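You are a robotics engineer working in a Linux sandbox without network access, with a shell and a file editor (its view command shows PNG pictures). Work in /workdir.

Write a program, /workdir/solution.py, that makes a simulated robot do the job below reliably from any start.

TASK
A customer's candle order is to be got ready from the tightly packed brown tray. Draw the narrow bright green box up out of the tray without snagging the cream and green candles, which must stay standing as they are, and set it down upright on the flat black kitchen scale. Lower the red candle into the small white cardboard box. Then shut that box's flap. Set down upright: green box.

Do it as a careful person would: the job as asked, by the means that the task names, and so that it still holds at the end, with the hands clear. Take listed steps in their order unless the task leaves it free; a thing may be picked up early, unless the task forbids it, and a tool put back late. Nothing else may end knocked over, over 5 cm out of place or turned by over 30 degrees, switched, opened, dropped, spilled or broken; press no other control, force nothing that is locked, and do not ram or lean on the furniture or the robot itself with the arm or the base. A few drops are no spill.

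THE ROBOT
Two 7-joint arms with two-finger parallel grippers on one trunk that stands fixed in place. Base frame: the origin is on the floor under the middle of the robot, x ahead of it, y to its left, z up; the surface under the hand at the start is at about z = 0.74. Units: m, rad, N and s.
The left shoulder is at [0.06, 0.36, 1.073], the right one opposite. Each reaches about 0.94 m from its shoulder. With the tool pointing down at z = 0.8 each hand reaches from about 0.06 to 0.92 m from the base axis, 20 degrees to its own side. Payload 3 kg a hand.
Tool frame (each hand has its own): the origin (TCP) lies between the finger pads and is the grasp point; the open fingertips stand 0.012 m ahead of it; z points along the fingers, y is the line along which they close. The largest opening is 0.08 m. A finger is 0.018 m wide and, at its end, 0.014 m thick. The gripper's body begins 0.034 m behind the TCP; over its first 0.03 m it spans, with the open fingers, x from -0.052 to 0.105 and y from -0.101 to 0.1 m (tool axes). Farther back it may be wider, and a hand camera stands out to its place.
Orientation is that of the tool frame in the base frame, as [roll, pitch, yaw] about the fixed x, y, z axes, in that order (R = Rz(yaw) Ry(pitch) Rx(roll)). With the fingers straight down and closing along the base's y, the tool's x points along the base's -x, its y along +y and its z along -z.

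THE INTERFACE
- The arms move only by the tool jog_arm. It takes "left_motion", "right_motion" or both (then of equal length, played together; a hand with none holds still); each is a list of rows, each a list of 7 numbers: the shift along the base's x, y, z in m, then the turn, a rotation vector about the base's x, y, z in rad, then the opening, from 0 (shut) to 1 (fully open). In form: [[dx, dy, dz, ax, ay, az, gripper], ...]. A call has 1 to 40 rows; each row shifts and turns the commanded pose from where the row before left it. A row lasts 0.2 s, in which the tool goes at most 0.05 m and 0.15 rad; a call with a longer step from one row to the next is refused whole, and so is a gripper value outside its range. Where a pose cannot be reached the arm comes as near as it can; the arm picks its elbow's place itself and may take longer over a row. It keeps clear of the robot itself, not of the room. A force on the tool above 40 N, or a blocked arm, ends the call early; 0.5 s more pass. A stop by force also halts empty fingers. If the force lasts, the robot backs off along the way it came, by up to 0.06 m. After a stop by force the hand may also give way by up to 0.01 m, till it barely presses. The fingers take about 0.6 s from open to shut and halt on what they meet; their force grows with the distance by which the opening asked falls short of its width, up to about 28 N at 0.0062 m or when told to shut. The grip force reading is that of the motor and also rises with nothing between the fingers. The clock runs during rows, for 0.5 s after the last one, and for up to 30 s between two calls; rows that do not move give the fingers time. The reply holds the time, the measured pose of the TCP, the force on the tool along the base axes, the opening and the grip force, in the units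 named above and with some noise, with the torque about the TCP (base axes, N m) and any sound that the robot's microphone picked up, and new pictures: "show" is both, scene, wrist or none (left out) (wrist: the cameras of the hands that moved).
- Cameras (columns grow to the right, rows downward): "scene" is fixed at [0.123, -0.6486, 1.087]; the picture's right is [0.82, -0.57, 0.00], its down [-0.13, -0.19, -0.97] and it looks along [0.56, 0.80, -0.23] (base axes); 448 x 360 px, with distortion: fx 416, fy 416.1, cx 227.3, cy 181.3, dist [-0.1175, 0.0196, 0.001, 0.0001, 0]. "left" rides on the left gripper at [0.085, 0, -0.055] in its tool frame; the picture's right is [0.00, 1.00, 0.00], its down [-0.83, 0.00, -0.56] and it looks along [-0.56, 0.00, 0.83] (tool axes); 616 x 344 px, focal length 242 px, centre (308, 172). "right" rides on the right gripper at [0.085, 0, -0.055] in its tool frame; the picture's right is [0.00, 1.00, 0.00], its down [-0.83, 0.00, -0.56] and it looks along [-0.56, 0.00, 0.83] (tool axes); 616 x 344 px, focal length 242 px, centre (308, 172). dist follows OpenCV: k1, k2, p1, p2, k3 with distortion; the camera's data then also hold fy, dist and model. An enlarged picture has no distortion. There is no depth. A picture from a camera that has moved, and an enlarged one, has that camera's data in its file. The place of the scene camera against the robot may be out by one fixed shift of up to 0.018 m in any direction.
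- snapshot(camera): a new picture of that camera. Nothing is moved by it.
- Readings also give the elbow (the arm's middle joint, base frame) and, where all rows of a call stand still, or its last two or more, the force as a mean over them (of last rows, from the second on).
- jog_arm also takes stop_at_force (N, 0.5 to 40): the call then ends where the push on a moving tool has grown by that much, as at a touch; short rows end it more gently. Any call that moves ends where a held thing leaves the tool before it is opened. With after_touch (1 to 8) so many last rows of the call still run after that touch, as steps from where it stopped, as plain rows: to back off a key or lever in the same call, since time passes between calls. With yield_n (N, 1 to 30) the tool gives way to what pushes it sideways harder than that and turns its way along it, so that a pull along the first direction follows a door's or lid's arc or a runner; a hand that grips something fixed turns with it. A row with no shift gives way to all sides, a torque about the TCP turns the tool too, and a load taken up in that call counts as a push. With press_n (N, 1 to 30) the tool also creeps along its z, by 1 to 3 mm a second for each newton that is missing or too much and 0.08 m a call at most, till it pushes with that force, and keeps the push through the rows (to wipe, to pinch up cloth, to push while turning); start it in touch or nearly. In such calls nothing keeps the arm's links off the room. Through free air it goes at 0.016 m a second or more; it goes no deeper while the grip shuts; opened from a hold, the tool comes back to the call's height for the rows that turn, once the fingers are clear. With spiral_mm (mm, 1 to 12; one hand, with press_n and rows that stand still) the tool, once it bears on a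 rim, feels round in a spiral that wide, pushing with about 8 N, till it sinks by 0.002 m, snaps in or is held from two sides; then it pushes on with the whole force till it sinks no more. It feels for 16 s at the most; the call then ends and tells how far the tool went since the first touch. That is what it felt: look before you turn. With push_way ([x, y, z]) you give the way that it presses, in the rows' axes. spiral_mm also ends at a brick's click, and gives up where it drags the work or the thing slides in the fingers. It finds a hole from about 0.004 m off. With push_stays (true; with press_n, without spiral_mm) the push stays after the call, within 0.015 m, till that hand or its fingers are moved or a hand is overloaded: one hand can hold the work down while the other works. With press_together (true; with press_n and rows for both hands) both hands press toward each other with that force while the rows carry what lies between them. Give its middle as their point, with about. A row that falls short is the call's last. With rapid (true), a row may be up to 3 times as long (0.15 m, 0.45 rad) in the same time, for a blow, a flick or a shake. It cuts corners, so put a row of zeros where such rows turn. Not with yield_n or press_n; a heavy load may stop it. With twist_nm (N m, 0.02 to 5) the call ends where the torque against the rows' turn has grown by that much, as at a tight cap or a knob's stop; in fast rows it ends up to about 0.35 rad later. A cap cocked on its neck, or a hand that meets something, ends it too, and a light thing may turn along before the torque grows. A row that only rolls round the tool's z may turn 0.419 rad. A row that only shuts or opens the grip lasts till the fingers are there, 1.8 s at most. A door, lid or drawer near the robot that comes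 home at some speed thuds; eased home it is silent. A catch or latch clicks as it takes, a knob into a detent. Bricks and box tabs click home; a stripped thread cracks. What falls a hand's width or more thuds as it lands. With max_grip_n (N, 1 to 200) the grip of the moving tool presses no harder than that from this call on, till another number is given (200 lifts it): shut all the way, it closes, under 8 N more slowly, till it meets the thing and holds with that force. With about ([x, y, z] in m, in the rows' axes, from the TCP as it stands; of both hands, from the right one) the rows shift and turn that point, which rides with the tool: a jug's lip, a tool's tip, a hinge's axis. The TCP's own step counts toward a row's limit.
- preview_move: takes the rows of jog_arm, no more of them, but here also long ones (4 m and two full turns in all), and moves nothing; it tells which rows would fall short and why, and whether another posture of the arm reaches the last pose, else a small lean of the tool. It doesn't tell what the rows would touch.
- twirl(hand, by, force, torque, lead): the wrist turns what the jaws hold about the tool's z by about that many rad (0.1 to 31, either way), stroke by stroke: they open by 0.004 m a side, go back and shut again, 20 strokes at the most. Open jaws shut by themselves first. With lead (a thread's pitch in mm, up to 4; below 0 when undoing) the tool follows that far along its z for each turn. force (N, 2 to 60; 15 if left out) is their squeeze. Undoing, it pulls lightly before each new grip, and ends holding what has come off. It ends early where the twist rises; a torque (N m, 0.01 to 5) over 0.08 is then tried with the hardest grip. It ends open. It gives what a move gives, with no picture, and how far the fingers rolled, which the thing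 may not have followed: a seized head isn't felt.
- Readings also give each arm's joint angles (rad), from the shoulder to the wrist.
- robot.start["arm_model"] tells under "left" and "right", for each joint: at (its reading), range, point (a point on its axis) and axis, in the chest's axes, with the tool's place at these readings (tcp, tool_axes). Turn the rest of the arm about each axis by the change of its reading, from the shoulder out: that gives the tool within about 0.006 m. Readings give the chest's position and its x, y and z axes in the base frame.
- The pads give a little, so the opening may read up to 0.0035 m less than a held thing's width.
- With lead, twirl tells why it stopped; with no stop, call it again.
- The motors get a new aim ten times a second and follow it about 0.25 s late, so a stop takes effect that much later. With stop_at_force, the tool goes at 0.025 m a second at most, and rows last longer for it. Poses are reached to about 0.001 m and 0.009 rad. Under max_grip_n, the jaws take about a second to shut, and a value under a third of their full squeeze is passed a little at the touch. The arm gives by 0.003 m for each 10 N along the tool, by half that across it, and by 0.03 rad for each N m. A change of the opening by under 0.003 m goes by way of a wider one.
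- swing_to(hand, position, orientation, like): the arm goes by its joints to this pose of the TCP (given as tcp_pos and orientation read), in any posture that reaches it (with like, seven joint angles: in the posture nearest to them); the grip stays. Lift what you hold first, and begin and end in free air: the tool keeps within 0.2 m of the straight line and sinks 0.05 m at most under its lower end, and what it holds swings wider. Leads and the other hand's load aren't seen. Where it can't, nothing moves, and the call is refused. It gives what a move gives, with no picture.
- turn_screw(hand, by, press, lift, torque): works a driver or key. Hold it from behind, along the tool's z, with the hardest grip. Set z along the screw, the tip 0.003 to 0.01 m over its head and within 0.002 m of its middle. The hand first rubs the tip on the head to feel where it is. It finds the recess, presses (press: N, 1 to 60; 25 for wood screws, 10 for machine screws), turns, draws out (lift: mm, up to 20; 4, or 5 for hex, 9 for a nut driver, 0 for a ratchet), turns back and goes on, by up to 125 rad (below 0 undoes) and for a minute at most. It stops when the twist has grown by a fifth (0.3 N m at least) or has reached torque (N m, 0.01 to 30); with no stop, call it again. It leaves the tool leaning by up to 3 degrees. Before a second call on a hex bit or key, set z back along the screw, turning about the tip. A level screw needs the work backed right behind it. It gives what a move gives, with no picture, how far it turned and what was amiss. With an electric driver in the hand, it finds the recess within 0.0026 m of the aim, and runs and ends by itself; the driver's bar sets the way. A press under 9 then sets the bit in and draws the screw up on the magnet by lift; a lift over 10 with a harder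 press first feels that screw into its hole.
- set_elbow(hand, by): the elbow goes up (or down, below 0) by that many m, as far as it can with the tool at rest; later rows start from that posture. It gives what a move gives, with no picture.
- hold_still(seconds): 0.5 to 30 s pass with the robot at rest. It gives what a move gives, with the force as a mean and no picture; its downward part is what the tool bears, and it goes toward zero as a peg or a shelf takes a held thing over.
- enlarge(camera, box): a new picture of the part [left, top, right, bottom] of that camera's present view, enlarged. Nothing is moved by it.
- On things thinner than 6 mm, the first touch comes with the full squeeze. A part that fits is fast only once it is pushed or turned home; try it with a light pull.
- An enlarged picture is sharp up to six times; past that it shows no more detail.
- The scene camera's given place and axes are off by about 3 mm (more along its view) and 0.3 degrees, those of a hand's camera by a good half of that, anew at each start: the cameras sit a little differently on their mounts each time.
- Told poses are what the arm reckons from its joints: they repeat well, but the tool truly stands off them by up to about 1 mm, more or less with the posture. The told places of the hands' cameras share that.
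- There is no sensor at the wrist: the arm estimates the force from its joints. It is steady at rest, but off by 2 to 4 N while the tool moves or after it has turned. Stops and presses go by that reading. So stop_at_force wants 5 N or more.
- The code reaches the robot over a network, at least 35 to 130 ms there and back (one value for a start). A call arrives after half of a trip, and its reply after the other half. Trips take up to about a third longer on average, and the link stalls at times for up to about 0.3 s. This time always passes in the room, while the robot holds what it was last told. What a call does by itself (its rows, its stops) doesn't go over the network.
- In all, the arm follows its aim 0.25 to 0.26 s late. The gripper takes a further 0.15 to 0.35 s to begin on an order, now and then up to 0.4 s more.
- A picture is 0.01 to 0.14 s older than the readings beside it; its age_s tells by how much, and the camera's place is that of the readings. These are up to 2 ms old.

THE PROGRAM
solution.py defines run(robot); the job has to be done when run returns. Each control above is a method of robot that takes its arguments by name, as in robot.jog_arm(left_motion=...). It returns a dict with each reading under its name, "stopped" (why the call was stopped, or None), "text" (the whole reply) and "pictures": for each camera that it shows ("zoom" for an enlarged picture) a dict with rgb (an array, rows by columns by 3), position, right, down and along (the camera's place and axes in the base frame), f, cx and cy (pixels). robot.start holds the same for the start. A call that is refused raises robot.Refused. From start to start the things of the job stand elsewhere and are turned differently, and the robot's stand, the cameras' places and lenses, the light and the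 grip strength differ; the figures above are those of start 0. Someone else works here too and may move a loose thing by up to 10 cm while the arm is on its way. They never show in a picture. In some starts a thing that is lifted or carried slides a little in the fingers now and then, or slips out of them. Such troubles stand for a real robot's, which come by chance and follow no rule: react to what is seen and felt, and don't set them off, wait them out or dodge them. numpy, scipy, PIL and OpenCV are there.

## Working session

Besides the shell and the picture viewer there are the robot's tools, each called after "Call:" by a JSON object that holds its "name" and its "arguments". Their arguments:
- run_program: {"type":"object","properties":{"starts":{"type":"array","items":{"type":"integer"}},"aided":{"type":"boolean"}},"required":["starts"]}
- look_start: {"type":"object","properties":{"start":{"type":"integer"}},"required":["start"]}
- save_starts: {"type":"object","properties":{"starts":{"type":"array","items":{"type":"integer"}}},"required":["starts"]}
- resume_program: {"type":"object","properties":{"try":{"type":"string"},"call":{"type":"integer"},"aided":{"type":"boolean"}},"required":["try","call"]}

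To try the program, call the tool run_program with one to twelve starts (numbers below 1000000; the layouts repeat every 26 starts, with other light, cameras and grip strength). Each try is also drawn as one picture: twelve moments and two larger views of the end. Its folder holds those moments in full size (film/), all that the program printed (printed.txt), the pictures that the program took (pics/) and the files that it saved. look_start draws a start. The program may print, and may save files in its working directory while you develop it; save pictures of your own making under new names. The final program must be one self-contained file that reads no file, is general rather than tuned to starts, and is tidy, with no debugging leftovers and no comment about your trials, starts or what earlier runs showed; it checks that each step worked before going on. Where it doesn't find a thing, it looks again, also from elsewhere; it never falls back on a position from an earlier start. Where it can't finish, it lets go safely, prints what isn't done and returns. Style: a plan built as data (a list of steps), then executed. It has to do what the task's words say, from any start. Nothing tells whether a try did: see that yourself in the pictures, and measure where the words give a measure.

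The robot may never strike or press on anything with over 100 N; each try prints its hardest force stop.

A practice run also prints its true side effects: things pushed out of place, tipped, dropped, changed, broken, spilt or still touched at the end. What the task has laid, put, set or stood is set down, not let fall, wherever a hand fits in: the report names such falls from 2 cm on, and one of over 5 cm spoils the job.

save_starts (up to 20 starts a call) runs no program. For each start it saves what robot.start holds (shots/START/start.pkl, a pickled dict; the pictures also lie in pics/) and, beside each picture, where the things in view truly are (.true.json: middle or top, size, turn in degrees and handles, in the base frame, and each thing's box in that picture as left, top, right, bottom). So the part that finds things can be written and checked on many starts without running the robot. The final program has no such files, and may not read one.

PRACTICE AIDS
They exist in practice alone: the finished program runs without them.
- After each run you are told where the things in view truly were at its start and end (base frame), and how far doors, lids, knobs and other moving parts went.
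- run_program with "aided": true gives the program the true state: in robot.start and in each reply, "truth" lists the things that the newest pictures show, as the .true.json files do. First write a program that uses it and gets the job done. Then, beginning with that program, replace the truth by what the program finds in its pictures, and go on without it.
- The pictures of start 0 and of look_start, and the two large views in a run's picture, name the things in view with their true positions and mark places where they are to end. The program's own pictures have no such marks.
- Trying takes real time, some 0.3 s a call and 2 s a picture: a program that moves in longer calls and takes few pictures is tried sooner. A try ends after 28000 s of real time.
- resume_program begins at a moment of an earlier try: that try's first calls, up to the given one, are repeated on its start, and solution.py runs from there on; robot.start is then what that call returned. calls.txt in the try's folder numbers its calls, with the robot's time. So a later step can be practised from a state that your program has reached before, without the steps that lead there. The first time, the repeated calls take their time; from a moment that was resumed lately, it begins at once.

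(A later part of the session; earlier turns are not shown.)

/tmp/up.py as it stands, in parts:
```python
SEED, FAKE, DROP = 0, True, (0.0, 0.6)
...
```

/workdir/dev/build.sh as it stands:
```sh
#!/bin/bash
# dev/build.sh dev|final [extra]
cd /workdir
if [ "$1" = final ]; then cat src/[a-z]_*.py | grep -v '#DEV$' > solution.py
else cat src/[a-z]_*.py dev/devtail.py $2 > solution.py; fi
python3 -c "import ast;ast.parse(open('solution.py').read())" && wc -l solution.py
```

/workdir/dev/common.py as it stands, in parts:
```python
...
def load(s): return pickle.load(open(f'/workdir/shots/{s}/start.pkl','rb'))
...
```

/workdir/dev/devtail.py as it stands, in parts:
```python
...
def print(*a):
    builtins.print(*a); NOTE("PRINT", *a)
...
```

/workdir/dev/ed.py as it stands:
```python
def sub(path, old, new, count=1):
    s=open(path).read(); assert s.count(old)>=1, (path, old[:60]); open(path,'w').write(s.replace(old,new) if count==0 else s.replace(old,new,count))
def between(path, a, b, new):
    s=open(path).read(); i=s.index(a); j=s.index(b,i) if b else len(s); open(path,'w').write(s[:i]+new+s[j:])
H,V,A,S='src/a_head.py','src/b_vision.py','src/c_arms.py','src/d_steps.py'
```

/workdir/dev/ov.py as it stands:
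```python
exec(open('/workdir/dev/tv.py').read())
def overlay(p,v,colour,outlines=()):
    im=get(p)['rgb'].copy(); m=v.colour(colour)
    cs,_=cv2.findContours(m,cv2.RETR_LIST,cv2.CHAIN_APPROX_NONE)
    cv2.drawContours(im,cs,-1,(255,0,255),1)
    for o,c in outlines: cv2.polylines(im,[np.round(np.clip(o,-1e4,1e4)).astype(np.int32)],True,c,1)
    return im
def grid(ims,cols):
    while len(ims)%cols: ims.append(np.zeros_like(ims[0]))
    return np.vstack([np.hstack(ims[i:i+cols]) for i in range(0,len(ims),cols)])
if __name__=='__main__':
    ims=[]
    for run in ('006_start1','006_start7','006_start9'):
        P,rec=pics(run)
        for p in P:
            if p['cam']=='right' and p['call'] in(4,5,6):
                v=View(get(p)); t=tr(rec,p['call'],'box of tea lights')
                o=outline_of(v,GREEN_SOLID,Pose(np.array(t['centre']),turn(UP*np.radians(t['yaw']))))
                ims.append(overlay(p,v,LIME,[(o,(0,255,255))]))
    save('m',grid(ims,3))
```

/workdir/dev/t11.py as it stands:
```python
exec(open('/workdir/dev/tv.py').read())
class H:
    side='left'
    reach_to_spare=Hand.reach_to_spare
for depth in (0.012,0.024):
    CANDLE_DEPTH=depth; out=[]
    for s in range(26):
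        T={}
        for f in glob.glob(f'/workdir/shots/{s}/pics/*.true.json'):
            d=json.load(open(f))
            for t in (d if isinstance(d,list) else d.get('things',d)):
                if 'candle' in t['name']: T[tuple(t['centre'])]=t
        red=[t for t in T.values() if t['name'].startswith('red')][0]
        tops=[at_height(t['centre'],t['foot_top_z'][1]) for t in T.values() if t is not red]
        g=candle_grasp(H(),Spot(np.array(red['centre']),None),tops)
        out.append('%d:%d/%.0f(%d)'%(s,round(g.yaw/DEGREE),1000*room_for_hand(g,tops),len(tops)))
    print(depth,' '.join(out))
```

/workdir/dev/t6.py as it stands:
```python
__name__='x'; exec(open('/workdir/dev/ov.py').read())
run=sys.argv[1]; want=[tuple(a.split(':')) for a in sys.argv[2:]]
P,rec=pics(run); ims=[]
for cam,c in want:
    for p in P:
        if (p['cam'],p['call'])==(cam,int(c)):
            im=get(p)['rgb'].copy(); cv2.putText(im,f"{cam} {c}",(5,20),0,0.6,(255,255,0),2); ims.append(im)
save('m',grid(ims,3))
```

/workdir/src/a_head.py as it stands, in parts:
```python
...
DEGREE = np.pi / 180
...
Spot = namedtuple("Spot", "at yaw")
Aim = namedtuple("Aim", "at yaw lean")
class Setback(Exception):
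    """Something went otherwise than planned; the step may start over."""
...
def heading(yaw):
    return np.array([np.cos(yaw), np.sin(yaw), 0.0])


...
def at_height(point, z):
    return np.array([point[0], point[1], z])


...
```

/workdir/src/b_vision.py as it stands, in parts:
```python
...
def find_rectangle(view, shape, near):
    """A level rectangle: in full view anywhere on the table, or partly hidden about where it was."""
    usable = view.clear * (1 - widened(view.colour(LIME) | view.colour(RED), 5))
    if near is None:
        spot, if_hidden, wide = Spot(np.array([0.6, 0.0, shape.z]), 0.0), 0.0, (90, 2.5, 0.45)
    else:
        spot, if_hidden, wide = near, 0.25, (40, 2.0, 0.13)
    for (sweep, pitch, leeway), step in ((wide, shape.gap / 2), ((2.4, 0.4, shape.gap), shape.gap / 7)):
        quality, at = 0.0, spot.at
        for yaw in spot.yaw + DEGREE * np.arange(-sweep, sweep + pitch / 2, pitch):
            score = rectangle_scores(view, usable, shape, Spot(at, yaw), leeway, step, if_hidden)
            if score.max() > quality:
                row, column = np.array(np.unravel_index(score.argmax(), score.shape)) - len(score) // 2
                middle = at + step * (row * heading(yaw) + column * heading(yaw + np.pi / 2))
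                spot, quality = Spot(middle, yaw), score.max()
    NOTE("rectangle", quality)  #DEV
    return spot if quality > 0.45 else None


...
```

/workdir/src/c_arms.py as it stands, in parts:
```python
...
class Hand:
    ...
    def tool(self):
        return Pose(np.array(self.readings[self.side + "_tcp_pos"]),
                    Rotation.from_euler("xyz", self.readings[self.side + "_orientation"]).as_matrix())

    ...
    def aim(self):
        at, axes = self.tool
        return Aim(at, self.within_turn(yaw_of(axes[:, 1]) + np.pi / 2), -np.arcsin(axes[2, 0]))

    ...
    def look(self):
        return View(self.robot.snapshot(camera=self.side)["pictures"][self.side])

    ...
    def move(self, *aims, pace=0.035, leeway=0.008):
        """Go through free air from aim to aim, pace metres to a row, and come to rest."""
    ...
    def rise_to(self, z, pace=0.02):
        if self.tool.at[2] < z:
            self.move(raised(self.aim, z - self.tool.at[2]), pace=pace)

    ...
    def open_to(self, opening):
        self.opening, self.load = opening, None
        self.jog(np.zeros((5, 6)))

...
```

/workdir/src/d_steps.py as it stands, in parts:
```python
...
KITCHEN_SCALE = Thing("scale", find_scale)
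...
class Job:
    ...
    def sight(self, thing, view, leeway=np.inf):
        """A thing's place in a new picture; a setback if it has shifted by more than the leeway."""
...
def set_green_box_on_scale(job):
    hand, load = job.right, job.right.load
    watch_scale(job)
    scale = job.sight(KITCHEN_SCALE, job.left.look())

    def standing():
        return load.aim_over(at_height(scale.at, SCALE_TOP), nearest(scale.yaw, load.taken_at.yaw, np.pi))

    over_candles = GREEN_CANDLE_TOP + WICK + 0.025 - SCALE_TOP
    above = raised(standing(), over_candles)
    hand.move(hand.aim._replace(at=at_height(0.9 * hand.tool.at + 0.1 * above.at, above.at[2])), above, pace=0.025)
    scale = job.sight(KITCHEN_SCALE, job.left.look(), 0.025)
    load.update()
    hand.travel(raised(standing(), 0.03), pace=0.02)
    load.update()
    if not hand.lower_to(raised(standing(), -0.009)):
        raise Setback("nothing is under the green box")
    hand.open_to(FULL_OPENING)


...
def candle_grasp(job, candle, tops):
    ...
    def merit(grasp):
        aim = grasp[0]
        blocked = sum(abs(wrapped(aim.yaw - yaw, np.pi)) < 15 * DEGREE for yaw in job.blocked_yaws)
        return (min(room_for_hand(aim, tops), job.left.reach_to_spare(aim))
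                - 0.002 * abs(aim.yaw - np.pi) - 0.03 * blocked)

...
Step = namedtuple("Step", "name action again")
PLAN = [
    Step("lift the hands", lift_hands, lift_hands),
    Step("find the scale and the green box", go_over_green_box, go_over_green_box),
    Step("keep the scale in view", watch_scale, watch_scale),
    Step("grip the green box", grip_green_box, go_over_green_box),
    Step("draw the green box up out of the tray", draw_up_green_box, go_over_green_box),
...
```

```bash
cd /workdir && f(){ grep -v -E "solid|^[0-9]+ snap +\w+ *$|held" | sed -E 's/ F\[[^]]*\]//; s/jog_ //; s/\(left hand\): the force on the tool changed by as much//' | cut -c1-230; }; echo 44; sed -n '/DROP at/,/PRINT find the white box open/p' runs/013_start44/log.txt | f | grep -v -E "STEP|rectangle|flap [0-9]" | tail -42; echo 46; sed -n '/FAKE white box/,$p' runs/013_start46/log.txt | f | head -60
```

```text
44
89 130.7 l [0.5964, 0.14, 1.1107] w0.0798   
    locate red candle (0.6994 0.0370 0.779 | -)
91 132.9 l [0.6307, 0.0572, 1.0049] w0.0798   
    sight red candle (0.7005 0.0361 0.779 | -)
    grasp 210.000 0.009 0.109 4
93 135.8 l [0.7003, 0.0357, 0.9128] w0.0798   
    sight red candle (0.7008 0.0371 0.779 | -)
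95 137.4 l [0.7007, 0.0369, 0.8517] w0.0798   
    sight red candle (0.7004 0.0371 0.779 | -)
97 140.4 l [0.7008, 0.0359, 0.8088] w0.0798   
98 142.3 l [0.7008, 0.036, 0.8089] w0.0659   
99 144.1 l [0.7002, 0.0357, 0.7922] w0.0659   
100 146.0 l [0.7002, 0.0358, 0.7922] w0.0594   
102 147.6 l [0.7003, 0.0357, 0.8072] w0.0594   [('ar candle', ([0.7, 0.035, 0.794], -93.0, 0))]
103 150.8 l [0.7001, 0.0363, 0.9194] w0.0594   [('ar candle', ([0.699, 0.036, 0.906], -93.0, 0))]
105 157.6 l [0.4634, 0.1168, 0.9797] w0.0594   [('ar candle', ([0.464, 0.117, 0.966], 66.0, 0))]
    sight white box (0.4425 0.1144 0.825 | 8.3)
108 159.9 l [0.4441, 0.1151, 0.8934] w0.0594   [('ar candle', ([0.445, 0.115, 0.88], 65.0, 0))]
    sight white box (0.4430 0.1145 0.825 | 7.9)
    PRINT FAKE white box 5 [-0.1, 0.0, 0.0]
111 165.0 l [0.3489, 0.1223, 0.8857] w0.0594   [('ar candle', ([0.35, 0.123, 0.872], 78.0, 0)), ('ront flap', ([0.301, 0.095, 0.81], 93.2)), ('white box', ([0.394, 0.108, 0.799], -82.0, 54))]
112 169.0 l [0.3484, 0.123, 0.8397] w0.0594 stopped in row 17 (left hand): the force on the tool changed by as muc  [('ar candle', ([0.349, 0.123, 0.826], 78.0, 0)), ('ront flap', ([0.349, 0.107, 0.718], 127.1)), ('white box', ([0
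    touch True 43.700
113 171.6 l [0.3486, 0.1235, 0.8161] w0.0594 stopped in row 10 (left hand): the force on the tool changed by as muc  [('ar candle', ([0.35, 0.124, 0.802], 78.0, 0)), ('white box', ([0.423, 0.11, 0.782], -87.0, 90))]
    touch True 20.100
114 173.5 l [0.3487, 0.1235, 0.816] w0.0674  ['heard: thud'] [('ar candle', ([0.614, 0.549, 0.03], -2.0, 90)), ('ront flap', ([0.365, 0.108, 0.708], 158.1)), ('white box', ([0.424, 0.108, 0.782], -89.0, 90))]
115 176.2 l [0.3486, 0.124, 0.9313] w0.0674   
116 178.8 l [0.2937, 0.1026, 0.9812] w0.0674   
    sight white box None
    PRINT see that the red candle is in the white box: the white box is no longer where it was
118 180.1 l [0.2939, 0.1027, 1.0005] w0.0674   
119 185.8 l [0.5963, 0.1408, 1.1106] w0.0800   
    locate white box None
121 189.9 l [0.5788, 0.1, 1.1366] w0.0800   
    locate white box None
123 194.0 l [0.5065, 0.2604, 1.1094] w0.0800   
    locate white box None
125 199.1 l [0.6553, 0.0504, 1.1146] w0.0800   
    locate white box None
127 204.1 l [0.4348, 0.1197, 1.1152] w0.0800   
    locate white box None
    PRINT find the white box open: the white box is nowhere to be seen
46
    PRINT FAKE white box 4 [-0.1, -0.0, 0.0]
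100 154.3 l [0.4324, 0.1065, 0.9053] w0.0591  ['heard: thud'] [('ar candle', ([0.438, 0.108, 0.881], 84.0, 15)), ('ront flap', ([0.493, 0.114, 0.832], -0.0)), ('white box', ([0.502, 0.116, 0.782], -82.0, 0))]
101 snap  left   [('ar candle', ([0.438, 0.108, 0.882], 84.0, 15))]
    rectangle 0.312
    sight white box None
    PRINT lower the red candle into the white box: the white box is no longer where it was
102 157.0 l [0.4327, 0.1062, 1.0005] w0.0588   [('ar candle', ([0.438, 0.108, 0.977], 84.0, 15))]
    STEP lower the red candle into the white box
103 162.8 l [0.5952, 0.1407, 1.11] w0.0588   [('ar candle', ([0.575, 0.141, 1.097], -105.0, 60))]
    rectangle 0.240
    locate white box None
105 167.0 l [0.5792, 0.1003, 1.137] w0.0588   [('ar candle', ([0.565, 0.101, 1.117], -112.0, 36))]
    rectangle 0.371
    locate white box None
107 170.8 l [0.506, 0.2596, 1.1093] w0.0588   [('ar candle', ([0.485, 0.26, 1.097], -104.0, 60))]
    rectangle 0.269
    locate white box None
109 175.1 l [0.6552, 0.05, 1.1147] w0.0588   [('ar candle', ([0.636, 0.051, 1.1], -107.0, 54))]
    rectangle 0.396
    locate white box None
111 180.1 l [0.4353, 0.1199, 1.1163] w0.0588   [('ar candle', ([0.416, 0.12, 1.102], -106.0, 54))]
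112 snap  left   [('ar candle', ([0.416, 0.12, 1.101], -106.0, 54))]
    rectangle 0.275
    locate white box None
    PRINT lower the red candle into the white box: the white box is nowhere to be seen
    STEP lower the red candle into the white box
113 184.7 l [0.5968, 0.1402, 1.109] w0.0588   [('ar candle', ([0.576, 0.141, 1.097], -105.0, 60))]
    rectangle 0.259
    locate white box None
115 188.9 l [0.578, 0.1, 1.1368] w0.0588   [('ar candle', ([0.564, 0.1, 1.117], -112.0, 36))]
116 snap  left   [('ar candle', ([0.565, 0.1, 1.117], -112.0, 36))]
    rectangle 0.367
    locate white box None
117 193.7 l [0.5066, 0.2602, 1.1105] w0.0588   [('ar candle', ([0.486, 0.261, 1.098], -104.0, 60))]
    rectangle 0.287
    locate white box None
119 198.8 l [0.6556, 0.0492, 1.1147] w0.0588   [('ar candle', ([0.636, 0.05, 1.1], -106.0, 54))]
    rectangle 0.478
    flap 70.000 0.295
    flap 80.000 0.566
    locate white box (0.6253 -0.3143 0.825 | -178.4)
121 204.8 l [0.627, -0.1654, 0.9905] w0.0588   [('ar candle', ([0.622, -0.166, 0.967], -114.0, 15))]
    short 150.453
    PRINT lower the red candle into the white box: the left hand falls short of its aim
122 205.7 l [0.6273, -0.166, 1.0003] w0.0588   [('ar candle', ([0.622, -0.166, 0.977], -114.0, 15))]
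    STEP lower the red candle into the white box
123 206.5 l [0.6273, -0.1661, 1.0006] w0.0588   [('ar candle', ([0.622, -0.166, 0.978], -114.0, 15))]
    short 150.045
    PRINT lower the red candle into the white box: the left hand falls short of its aim
124 209.7 l [0.7364, 0.0441, 1.0006] w0.0588   [('ar candle', ([0.731, 0.043, 0.977], -105.0, 15))]
125 218.3 l [0.7364, 0.0435, 0.8087] w0.0588 stopped in row 40 (left hand): the force on the tool changed by as muc  [('ar candle', ([0.731, 0.043, 0.785], -105.0, 15))]
    touch True 12.862
126 220.3 l [0.7365, 0.0435, 0.8087] w0.0669   [('ar candle', ([0.726, 0.043, 0.779], -105.0, 0))]
127 224.2 l [0.7364, 0.0442, 1.0002] w0.0669   
    PRINT not done: lower the red candle into the white box; see that the red candle is in the white box; reach behind the flap; shut the flap; see that the flap is shut; take the hands clear
```

```bash
cd /workdir && f(){ grep -v -E "solid|^[0-9]+ snap +\w+ *$|held" | sed -E 's/ F\[[^]]*\]//; s/jog_ //; s/\(left hand\): the force on the tool changed by as much//' | cut -c1-190; }; grep -E -B1 "(sight|locate) scale|FAKE scale" runs/013_start46/log.txt | grep -v snap | cut -c1-100; for s in 44 45 46 47; do echo $s; sed -n '/DROP at/,/STEP lift the red/p' runs/013_start$s/log.txt | f | grep -E "ar candle|grasp|stopped|PRINT grip|locate red"; done; python3 dev/t6.py 013_start46 left:22 left:24 left:26 left:27 left:28 left:29 left:30 left:31 left:32
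```

```text
    rectangle 0.769
    locate scale (0.5317 -0.1982 0.753 | 89.1)
    PRINT FAKE scale 0 [0.1, 0.1, 0.0]
--
    rectangle 0.549
    sight scale (0.5369 -0.1998 0.753 | 88.1)
--
    rectangle 0.571
    sight scale (0.5360 -0.1838 0.753 | 88.5)
44
63 83.4 l [0.6612, 0.0525, 0.9428] w0.0685  ['heard: thud'] [('ar candle', ([0.702, 0.036, 0.779], -93.0, 0))]
    locate red candle (0.7013 0.0385 0.779 | -)
    grasp 142.000 0.009 0.129 4
83 119.2 l [0.7024, 0.0383, 0.7917] w0.0596   [('ar candle', ([0.703, 0.038, 0.779], -93.0, 0))]
45
62 89.6 l [0.6415, 0.0563, 0.9523] w0.0675  ['heard: thud'] [('ar candle', ([0.667, 0.052, 0.779], -121.0, 0))]
    locate red candle (0.6650 0.0525 0.779 | -)
    grasp 106.000 0.020 0.154 4
79 121.4 l [0.6653, 0.0507, 0.8172] w0.0800 stopped in row 9   
    PRINT grip the red candle: the hand touched something beside the red candle
    grasp 90.000 0.020 0.143 3
87 138.1 l [0.6653, 0.052, 0.8171] w0.0800 stopped in row 9   
    PRINT grip the red candle: the hand touched something beside the red candle
    grasp 198.000 0.016 0.156 3
97 156.5 l [0.6645, 0.0518, 0.8039] w0.0659 stopped in row 4   
98 158.6 l [0.6641, 0.0529, 0.8041] w0.0592   [('ar candle', ([0.666, 0.054, 0.779], -121.0, 0))]
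46
64 88.2 l [0.7076, 0.0538, 0.9452] w0.0678  ['heard: thud'] [('ar candle', ([0.736, 0.043, 0.779], -103.0, 0))]
    locate red candle (0.7354 0.0435 0.779 | -)
    grasp 84.000 0.013 0.071 4
81 120.5 l [0.7357, 0.0438, 0.8107] w0.0801 stopped in row 10 (left hand): the force on the tool changed by as muc  
    PRINT grip the red candle: the hand touched something beside the red candle
    grasp 190.000 0.006 0.095 4
91 138.2 l [0.7361, 0.0435, 0.8039] w0.0661 stopped in row 4   
92 140.2 l [0.7362, 0.0436, 0.8041] w0.0591   [('ar candle', ([0.736, 0.044, 0.779], -103.0, 0))]
47
68 91.9 l [0.6581, 0.0033, 0.946] w0.0684  ['heard: thud'] [('ar candle', ([0.684, -0.004, 0.779], -107.0, 0))]
    locate red candle (0.6826 -0.0027 0.779 | -)
    grasp 84.000 0.011 0.100 4
85 124.5 l [0.6836, -0.0027, 0.8148] w0.0801 stopped in row 10 (left hand): the force on the tool changed by as muc  
    PRINT grip the red candle: the hand touched something beside the red candle
    grasp 186.000 0.007 0.118 4
95 142.2 l [0.6844, -0.0029, 0.8039] w0.0660 stopped in row 4   
96 144.1 l [0.684, -0.0011, 0.8041] w0.0594   [('ar candle', ([0.683, -0.001, 0.779], -107.0, 1))]
```

```bash
cd /workdir && grep -B3 -E "sight scale" runs/013_start46/log.txt | grep snap | cut -c1-20; a=$(grep -B3 -E "sight scale" runs/013_start46/log.txt | grep "snap  left" | awk '{print "left:"$1}'); b=$(grep -B3 -E "sight scale" runs/012_start40/log.txt | grep "snap  left" | awk '{print "left:"$1}'); python3 dev/t6.py 013_start46 $a; cp view/m.png view/m1.png; python3 dev/t6.py 012_start40 $b; python3 -c "
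import cv2,numpy as np
cv2.imwrite('/workdir/view/m.png',np.vstack([cv2.imread('/workdir/view/m1.png')[:,:1232],cv2.imread('/workdir/view/m.png')[:,:1232]]))"
```

```text
28 snap  left   
30 snap  left   
```

View /workdir/view/m.png

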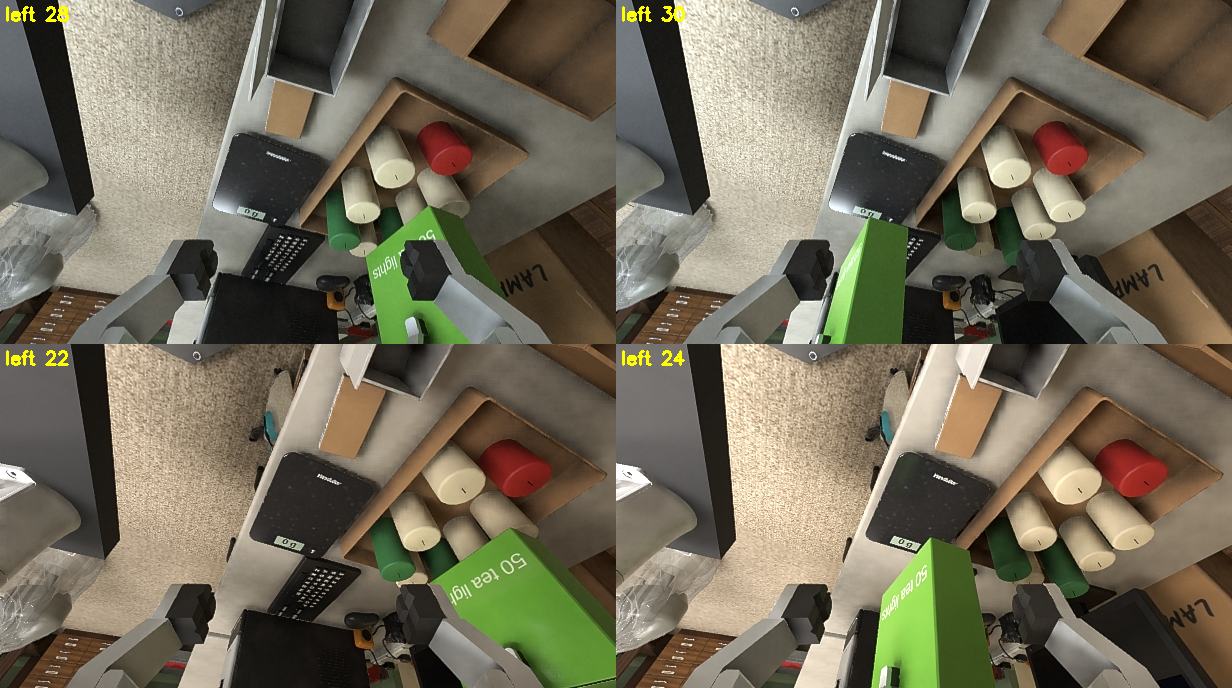

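```bash
cd /workdir && python3 - <<'EOF'
exec(open('dev/ed.py').read())
sub(S,'''    scale = job.sight(KITCHEN_SCALE, job.left.look(), 0.025)
''','''    job.sight(KITCHEN_SCALE, job.left.look(), 0.025)
''')
sub(S,'- 0.002 * abs(aim.yaw - np.pi)','- 0.006 * abs(aim.yaw - np.pi)')
sub(V,'''        spot, if_hidden, wide = Spot(np.array([0.6, 0.0, shape.z]), 0.0), 0.0, (90, 2.5, 0.45)
    else:
        spot, if_hidden, wide = near, 0.25, (40, 2.0, 0.13)''','''        spot, if_hidden, least, wide = Spot(np.array([0.6, 0.0, shape.z]), 0.0), 0.0, 0.56, (90, 2.5, 0.45)
    else:
        spot, if_hidden, least, wide = near, 0.25, 0.45, (40, 2.0, 0.13)''')
sub(V,'return spot if quality > 0.45 else None','return spot if quality > least else None')
EOF
python3 dev/t11.py 2>&1 | tail -3
cat > dev/upset.py <<'EOF'

# ---- practice upsets
_run2 = run
def run(robot):
    rng = np.random.default_rng(int(abs(robot.start["left_tcp_pos"][0]) * 1e4) + SEED)
    todo = {}
    if FAKE:
        todo = {"draw_up_green_box": "scale", "lift_red_candle": "white box", "check_red_candle": "white box"}
    state = {"drop": DROP}
    def upset(job, name):
        if name == "lift_red_candle" and state["drop"]:
            state["drop"] = False
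            hand = job.left
            at = hand.load.taken_at.at + np.array([rng.uniform(-0.04, 0.03), rng.uniform(-0.03, 0.0), 0]) if rng.random() < DROP else job.places["white box"].at + np.array([rng.uniform(0.1, 0.12), rng.uniform(0.0, 0.1), 0])
            yaw = rng.uniform(110, 250) * DEGREE
            hand.move(Aim(at_height(hand.tool.at, 0.96), yaw, -45 * DEGREE), Aim(at_height(at, 0.96), yaw, -45 * DEGREE), Aim(at_height(at, 0.885), yaw, -45 * DEGREE), leeway=1)
            hand.open_to(0.08); hand.rise_to(1.0)
            print("DROP")
            raise Setback("dropped on purpose")
        if name in todo:
            thing = todo.pop(name); r = job.places[thing]
            d = heading(rng.uniform(0, 6.28)) * rng.uniform(0.06, 0.1)
            job.places[thing] = Spot(r.at + d, r.yaw + rng.uniform(-0.35, 0.35))
            print("FAKE", thing, np.round(d * 1000))
    wrap = {}
    for s in PLAN:
        def action(job, f=s.action):
            f(job); upset(job, f.__name__)
        wrap[s.action] = action
    PLAN[:] = [Step(s.name, wrap[s.action], wrap[s.again]) for s in PLAN]
    _run2(robot)
EOF
(echo "SEED, FAKE, DROP = 0, True, 0.75"; cat dev/upset.py) > /tmp/up.py; dev/build.sh dev /tmp/up.py
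```

```text
  File "<string>", line 794, in candle_grasp
  File "<string>", line 790, in merit
AttributeError: 'H' object has no attribute 'blocked_yaws'
1063 solution.py
```

Call:
{"name": "run_program", "arguments": {"starts": [48,49,50,51], "aided": true}}

```text
start 48: the program ran to its end; ended at 164 s after 104 calls; force stops 0; side effects: none; picture: runs/014_start48/film.png
truly, at the start (base frame, m): box of tea lights middle [0.71, -0.09, 0.826], turned -90.0 degrees; kitchen scale middle [0.48, -0.2, 0.749], turned 0.0 degrees; red pillar candle middle [0.71, 0.035, 0.779], turned -90.0 degrees; small white box inside top [0.445, 0.115, 0.743], turned -82.0 degrees; small white box front flap middle [0.4, 0.109, 0.864], turned to 92.0 degrees (shut 0.0, open 150.0); cream pillar candle middle [0.617, 0.021, 0.789], turned -137.0 degrees; cream pillar candle middle [0.795, 0.005, 0.789], turned 140.0 degrees; sewing machine stitch dial middle [0.587, 0.373, 0.98], turned to 0.0 degrees (shut 0.0, open 144.0); sewing machine winder spindle middle [0.64, 0.354, 1.046], turned to -0.0 degrees (shut 0.0, open 360.0); sewing machine bobbin winder middle [0.64, 0.362, 1.043], slid to 0.0 (shut 0.0, open 0.012); sewing machine hand wheel middle [0.665, 0.291, 0.98], turned to -0.0 degrees (shut 0.0, open 360.0); sewing machine reverse button middle [0.597, 0.331, 0.875], slid to -0.0 (shut 0.0, open 0.003); sewing machine start and stop button middle [0.594, 0.376, 0.875], slid to -0.0 (shut 0.0, open 0.003); small brown carton left flap middle [0.677, 0.275, 0.885], turned to 100.1 degrees (shut 0.0, open 150.0); sewing machine power switch middle [0.622, 0.295, 0.825], slid to 0.0 (shut 0.0, open 0.014); green pillar candle middle [0.642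, -0.174, 0.799], turned -90.0 degrees
truly, at the end (base frame, m): box of tea lights middle [0.483, -0.195, 0.84], turned -94.0 degrees; kitchen scale middle [0.48, -0.2, 0.749], turned 0.0 degrees; red pillar candle middle [0.444, 0.117, 0.778], turned 85.0 degrees; small white box front flap middle [0.437, 0.114, 0.832], turned to -0.0 degrees (shut 0.0, open 150.0); cream pillar candle middle [0.617, 0.021, 0.789], turned -137.0 degrees; cream pillar candle middle [0.795, 0.005, 0.789], turned 140.0 degrees; sewing machine winder spindle middle [0.64, 0.354, 1.046], turned to -0.0 degrees (shut 0.0, open 360.0); sewing machine bobbin winder middle [0.64, 0.362, 1.043], slid to 0.0 (shut 0.0, open 0.012); sewing machine hand wheel middle [0.665, 0.291, 0.98], turned to -0.0 degrees (shut 0.0, open 360.0); small brown carton left flap middle [0.677, 0.275, 0.885], turned to 100.1 degrees (shut 0.0, open 150.0); sewing machine power switch middle [0.622, 0.295, 0.825], slid to 0.0 (shut 0.0, open 0.014); sewing machine middle [0.644, 0.496, 0.908], turned -86.0 degrees; sewing machine plug middle [0.483, 0.403, 0.761], turned 20.0 degrees; kitchen scale tare button middle [0.535, -0.286, 0.759], slid to -0.0 (shut 0.0, open 0.002); keyboard Z key middle [0.573, -0.342, 0.759], slid to -0.0 (shut 0.0, open 0.003); keyboard X key middle [0.573, -0.361, 0.759], slid to -0.0 (shut 0.0, open 0.003)
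truly, parts that move: small white box front flap turns from 0 (shut) to 150 (open) degrees: 92 at the start, -0 to 92 on the way, -0 at the end; sewing machine stitch dial turns from 0 (shut) to 144 (open) degrees: 0 at the start, 0 to 0 on the way, 0 at the end; sewing machine winder spindle turns from 0 (shut) to 360 (open) degrees: -0 at the start, -0 to -0 on the way, -0 at the end; sewing machine bobbin winder slides from 0 (shut) to 12 (open) mm: 0 at the start, 0 to 0 on the way, 0 at the end; sewing machine hand wheel turns from 0 (shut) to 360 (open) degrees: -0 at the start, -0 to -0 on the way, -0 at the end; sewing machine reverse button slides from 0 (shut) to 3 (open) mm: -0 at the start, -0 to -0 on the way, -0 at the end; sewing machine start and stop button slides from 0 (shut) to 3 (open) mm: -0 at the start, -0 to -0 on the way, -0 at the end; small brown carton left flap turns from 0 (shut) to 150 (open) degrees: 100.1 at the start, 100.1 to 100.1 on the way, 100.1 at the end
FAKE scale [58. 37.  0.]
lift the red candle: the left hand falls short of its aim
backing off: the left hand falls short of its aim
grip the red candle: the left hand falls short of its aim
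backing off: the left hand falls short of its aim
FAKE white box [66. 11.  0.]
lower the red candle into the white box: the white box has been moved
FAKE white box [27. 68.  0.]
reach behind the flap: the white box has been moved
done: the green box stands on the scale, the red candle is in the white box, its flap is shut

start 49: the program ran to its end; ended at 185 s after 110 calls; force stops 0; side effects: none; picture: runs/014_start49/film.png
truly, at the start (base frame, m): box of tea lights middle [0.76, -0.09, 0.826], turned -90.0 degrees; kitchen scale middle [0.53, -0.2, 0.749], turned 0.0 degrees; red pillar candle middle [0.76, 0.035, 0.779], turned -90.0 degrees; small white box inside top [0.495, 0.115, 0.743], turned -82.0 degrees; small white box front flap middle [0.45, 0.109, 0.864], turned to 92.0 degrees (shut 0.0, open 150.0); cream pillar candle middle [0.838, 0.056, 0.789], turned -101.0 degrees; cream pillar candle middle [0.828, -0.04, 0.789], turned -90.0 degrees; sewing machine stitch dial middle [0.637, 0.373, 0.98], turned to 0.0 degrees (shut 0.0, open 144.0); sewing machine winder spindle middle [0.69, 0.354, 1.046], turned to -0.0 degrees (shut 0.0, open 360.0); sewing machine bobbin winder middle [0.69, 0.362, 1.043], slid to 0.0 (shut 0.0, open 0.012); sewing machine hand wheel middle [0.715, 0.291, 0.98], turned to -0.0 degrees (shut 0.0, open 360.0); sewing machine reverse button middle [0.647, 0.331, 0.875], slid to -0.0 (shut 0.0, open 0.003); sewing machine start and stop button middle [0.644, 0.376, 0.875], slid to -0.0 (shut 0.0, open 0.003); sewing machine power switch middle [0.672, 0.295, 0.825], slid to 0.0 (shut 0.0, open 0.014); small brown carton left flap middle [0.727, 0.275, 0.885], turned to 100.1 degrees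 (shut 0.0, open 150.0); small white box middle [0.495, 0.115, 0.782], turned -82.0 degrees
truly, at the end (base frame, m): box of tea lights middle [0.532, -0.201, 0.84], turned -92.0 degrees; kitchen scale middle [0.53, -0.2, 0.749], turned 0.0 degrees; red pillar candle middle [0.734, 0.025, 0.779], turned -65.0 degrees; small white box inside top [0.495, 0.115, 0.743], turned -82.0 degrees; small white box front flap middle [0.45, 0.109, 0.864], turned to 92.0 degrees (shut 0.0, open 150.0); cream pillar candle middle [0.838, 0.056, 0.789], turned -101.0 degrees; cream pillar candle middle [0.828, -0.04, 0.789], turned -90.0 degrees; cream pillar candle middle [0.692, -0.107, 0.789], turned -90.0 degrees; cream pillar candle middle [0.828, -0.107, 0.789], turned -90.0 degrees; sewing machine hand wheel middle [0.715, 0.291, 0.98], turned to -0.0 degrees (shut 0.0, open 360.0); candle box middle [0.76, -0.08, 0.765], turned -90.0 degrees; small brown carton left flap middle [0.727, 0.275, 0.885], turned to 100.1 degrees (shut 0.0, open 150.0); green pillar candle middle [0.692, -0.174, 0.799], turned -90.0 degrees; small brown carton middle [0.732, 0.211, 0.79], turned -86.0 degrees; green pillar candle middle [0.828, -0.174, 0.799], turned -90.0 degrees; cream pillar candle middle [0.76, -0.207, 0.789], turned -90.0 degrees
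truly, parts that move: small white box front flap turns from 0 (shut) to 150 (open) degrees: 92 at the start, 92 to 92 on the way, 92 at the end; sewing machine stitch dial turns from 0 (shut) to 144 (open) degrees: 0 at the start, 0 to 0 on the way, 0 at the end; sewing machine winder spindle turns from 0 (shut) to 360 (open) degrees: -0 at the start, -0 to -0 on the way, -0 at the end; sewing machine bobbin winder slides from 0 (shut) to 12 (open) mm: 0 at the start, 0 to 0 on the way, 0 at the end; sewing machine hand wheel turns from 0 (shut) to 360 (open) degrees: -0 at the start, -0 to -0 on the way, -0 at the end; sewing machine reverse button slides from 0 (shut) to 3 (open) mm: -0 at the start, -0 to -0 on the way, -0 at the end; sewing machine start and stop button slides from 0 (shut) to 3 (open) mm: -0 at the start, -0 to -0 on the way, -0 at the end; sewing machine power switch slides from 0 (shut) to 14 (open) mm: 0 at the start, 0 to 0 on the way, 0 at the end
FAKE scale [12. 79.  0.]
lift the red candle: the left hand falls short of its aim
backing off: the left hand falls short of its aim
grip the red candle: the left hand falls short of its aim
backing off: the left hand falls short of its aim
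FAKE white box [-91.  12.   0.]
lower the red candle into the white box: the white box is no longer where it was
lower the red candle into the white box: the white box is no longer where it was
lower the red candle into the white box: the white box is no longer where it was
lower the red candle into the white box: the white box is no longer where it was
lower the red candle into the white box: the white box is no longer where it was
not done: lower the red candle into the white box; see that the red candle is in the white box; reach behind the flap; shut the flap; see that the flap is shut; take the hands clear

start 50: the program ran to its end; ended at 167 s after 102 calls; force stops 0; side effects: pillar candle was dropped, not set down; picture: runs/014_start50/film.png
truly, at the start (base frame, m): box of tea lights middle [0.71, -0.09, 0.826], turned -90.0 degrees; kitchen scale middle [0.48, -0.2, 0.749], turned 0.0 degrees; red pillar candle middle [0.71, 0.035, 0.779], turned -90.0 degrees; small white box inside top [0.445, 0.115, 0.743], turned -82.0 degrees; small white box front flap middle [0.4, 0.109, 0.864], turned to 92.0 degrees (shut 0.0, open 150.0); cream pillar candle middle [0.642, -0.04, 0.789], turned -90.0 degrees; cream pillar candle middle [0.802, 0.017, 0.789], turned -93.0 degrees; sewing machine stitch dial middle [0.587, 0.373, 0.98], turned to 0.0 degrees (shut 0.0, open 144.0); sewing machine hand wheel middle [0.665, 0.291, 0.98], turned to -0.0 degrees (shut 0.0, open 360.0); green pillar candle middle [0.642, -0.174, 0.799], turned -90.0 degrees; sewing machine reverse button middle [0.597, 0.331, 0.875], slid to -0.0 (shut 0.0, open 0.003); cream pillar candle middle [0.71, -0.207, 0.789], turned -90.0 degrees; small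 brown carton left flap middle [0.677, 0.275, 0.885], turned to 100.1 degrees (shut 0.0, open 150.0); sewing machine start and stop button middle [0.594, 0.376, 0.875], slid to -0.0 (shut 0.0, open 0.003); cream pillar candle middle [0.642, -0.107, 0.789], turned -90.0 degrees; green pillar candle middle [0.778, -0.174, 0.799], turned -90.0 degrees
truly, at the end (base frame, m): box of tea lights middle [0.478, -0.202, 0.84], turned -92.0 degrees; kitchen scale middle [0.48, -0.2, 0.749], turned 0.0 degrees; red pillar candle middle [0.674, 0.036, 0.774], turned -26.0 degrees; small white box front flap middle [0.4, 0.109, 0.864], turned to 92.0 degrees (shut 0.0, open 150.0); cream pillar candle middle [0.642, -0.042, 0.789], turned -91.0 degrees; cream pillar candle middle [0.803, 0.017, 0.789], turned -93.0 degrees; cream pillar candle middle [0.642, -0.107, 0.789], turned -90.0 degrees; sewing machine hand wheel middle [0.665, 0.291, 0.98], turned to -0.0 degrees (shut 0.0, open 360.0); small brown carton left flap middle [0.677, 0.275, 0.885], turned to 100.1 degrees (shut 0.0, open 150.0); cream pillar candle middle [0.778, -0.107, 0.789], turned -90.0 degrees; candle box middle [0.71, -0.08, 0.765], turned -90.0 degrees; small brown carton middle [0.682, 0.211, 0.79], turned -86.0 degrees; green pillar candle middle [0.642, -0.174, 0.799], turned -90.0 degrees; green pillar candle middle [0.778, -0.174, 0.799], turned -90.0 degrees; sewing machine power switch middle [0.622, 0.295, 0.825], slid to 0.0 (shut 0.0, open 0.014); cream pillar candle middle [0.71, -0.207, 0.789], turned -90.0 degrees
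truly, parts that move: small white box front flap turns from 0 (shut) to 150 (open) degrees: 92 at the start, 92 to 92 on the way, 92 at the end; sewing machine stitch dial turns from 0 (shut) to 144 (open) degrees: 0 at the start, 0 to 0 on the way, 0 at the end; sewing machine hand wheel turns from 0 (shut) to 360 (open) degrees: -0 at the start, -0 to -0 on the way, -0 at the end; sewing machine reverse button slides from 0 (shut) to 3 (open) mm: -0 at the start, -0 to -0 on the way, -0 at the end; small brown carton left flap turns from 0 (shut) to 150 (open) degrees: 100.1 at the start, 100.1 to 100.1 on the way, 100.1 at the end; sewing machine start and stop button slides from 0 (shut) to 3 (open) mm: -0 at the start, -0 to -0 on the way, -0 at the end; keyboard 1 key slides from 0 (shut) to 3 (open) mm: -0 at the start, -0 to -0 on the way, -0 at the end; keyboard Q key slides from 0 (shut) to 3 (open) mm: -0 at the start, -0 to -0 on the way, -0 at the end
FAKE scale [-68. -20.   0.]
DROP
lift the red candle: dropped on purpose
grip the red candle: the hand touched something beside the red candle
grip the red candle: the hand touched something beside the red candle
grip the red candle: the hand touched something beside the red candle
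grip the red candle: the hand touched something beside the red candle
grip the red candle: the hand touched something beside the red candle
not done: grip the red candle; lift the red candle; lower the red candle into the white box; see that the red candle is in the white box; reach behind the flap; shut the flap; see that the flap is shut; take the hands clear

start 51: the program ran to its end; ended at 174 s after 120 calls; force stops 0; side effects: pillar candle was dropped, not set down; picture: runs/014_start51/film.png
truly, at the start (base frame, m): box of tea lights middle [0.71, -0.04, 0.826], turned -90.0 degrees; kitchen scale middle [0.48, -0.15, 0.749], turned 0.0 degrees; red pillar candle middle [0.71, 0.085, 0.779], turned -90.0 degrees; small white box front flap middle [0.4, 0.159, 0.864], turned to 92.0 degrees (shut 0.0, open 150.0); cream pillar candle middle [0.628, 0.052, 0.789], turned 101.0 degrees; cream pillar candle middle [0.795, 0.083, 0.789], turned -21.0 degrees; sewing machine winder spindle middle [0.64, 0.404, 1.046], turned to -0.0 degrees (shut 0.0, open 360.0); sewing machine bobbin winder middle [0.64, 0.412, 1.043], slid to 0.0 (shut 0.0, open 0.012); sewing machine stitch dial middle [0.587, 0.423, 0.98], turned to 0.0 degrees (shut 0.0, open 144.0); sewing machine hand wheel middle [0.665, 0.341, 0.98], turned to -0.0 degrees (shut 0.0, open 360.0); sewing machine reverse button middle [0.597, 0.381, 0.875], slid to -0.0 (shut 0.0, open 0.003); sewing machine start and stop button middle [0.594, 0.426, 0.875], slid to -0.0 (shut 0.0, open 0.003); small brown carton left flap middle [0.677, 0.325, 0.885], turned to 100.1 degrees (shut 0.0, open 150.0); green pillar candle middle [0.642, -0.124, 0.799], turned -90.0 degrees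; cream pillar candle middle [0.642, -0.057, 0.789], turned -90.0 degrees; sewing machine middle [0.644, 0.546, 0.908], turned -86.0 degrees
truly, at the end (base frame, m): box of tea lights middle [0.486, -0.15, 0.84], turned -92.0 degrees; kitchen scale middle [0.48, -0.15, 0.749], turned 0.0 degrees; red pillar candle middle [0.703, -0.036, 0.774], turned -3.0 degrees; small white box front flap middle [0.4, 0.159, 0.864], turned to 92.0 degrees (shut 0.0, open 150.0); cream pillar candle middle [0.628, 0.052, 0.789], turned 101.0 degrees; cream pillar candle middle [0.796, 0.083, 0.789], turned -21.0 degrees; cream pillar candle middle [0.642, -0.057, 0.789], turned -90.0 degrees; cream pillar candle middle [0.779, -0.058, 0.789], turned -89.0 degrees; green pillar candle middle [0.642, -0.124, 0.799], turned -90.0 degrees; green pillar candle middle [0.778, -0.124, 0.799], turned -90.0 degrees; cream pillar candle middle [0.71, -0.157, 0.789], turned -90.0 degrees; candle box middle [0.71, -0.03, 0.765], turned -90.0 degrees; keyboard 1 key middle [0.633, -0.282, 0.759], slid to -0.0 (shut 0.0, open 0.003); flat packet middle [0.462, 0.035, 0.749], turned -81.0 degrees; kitchen scale tare button middle [0.535, -0.236, 0.759], slid to -0.0 (shut 0.0, open 0.002); keyboard Q key middle [0.613, -0.285, 0.759], slid to -0.0 (shut 0.0, open 0.003)
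truly, parts that move: small white box front flap turns from 0 (shut) to 150 (open) degrees: 92 at the start, 92 to 92 on the way, 92 at the end; sewing machine winder spindle turns from 0 (shut) to 360 (open) degrees: -0 at the start, -0 to -0 on the way, -0 at the end; sewing machine bobbin winder slides from 0 (shut) to 12 (open) mm: 0 at the start, 0 to 0 on the way, 0 at the end; sewing machine stitch dial turns from 0 (shut) to 144 (open) degrees: 0 at the start, 0 to 0 on the way, 0 at the end; sewing machine hand wheel turns from 0 (shut) to 360 (open) degrees: -0 at the start, -0 to -0 on the way, -0 at the end; sewing machine reverse button slides from 0 (shut) to 3 (open) mm: -0 at the start, -0 to -0 on the way, -0 at the end; sewing machine start and stop button slides from 0 (shut) to 3 (open) mm: -0 at the start, -0 to -0 on the way, -0 at the end; small brown carton left flap turns from 0 (shut) to 150 (open) degrees: 100.1 at the start, 100.1 to 100.1 on the way, 100.1 at the end
FAKE scale [ 73. -25.   0.]
lift the red candle: the red candle has slipped out of the fingers
DROP
lift the red candle: dropped on purpose
grip the red candle: the red candle is no longer where it was
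grip the red candle: the red candle is no longer where it was
grip the red candle: the red candle is no longer where it was
grip the red candle: the red candle is no longer where it was
grip the red candle: the hand touched something beside the red candle
not done: grip the red candle; lift the red candle; lower the red candle into the white box; see that the red candle is in the white box; reach behind the flap; shut the flap; see that the flap is shut; take the hands clear
```

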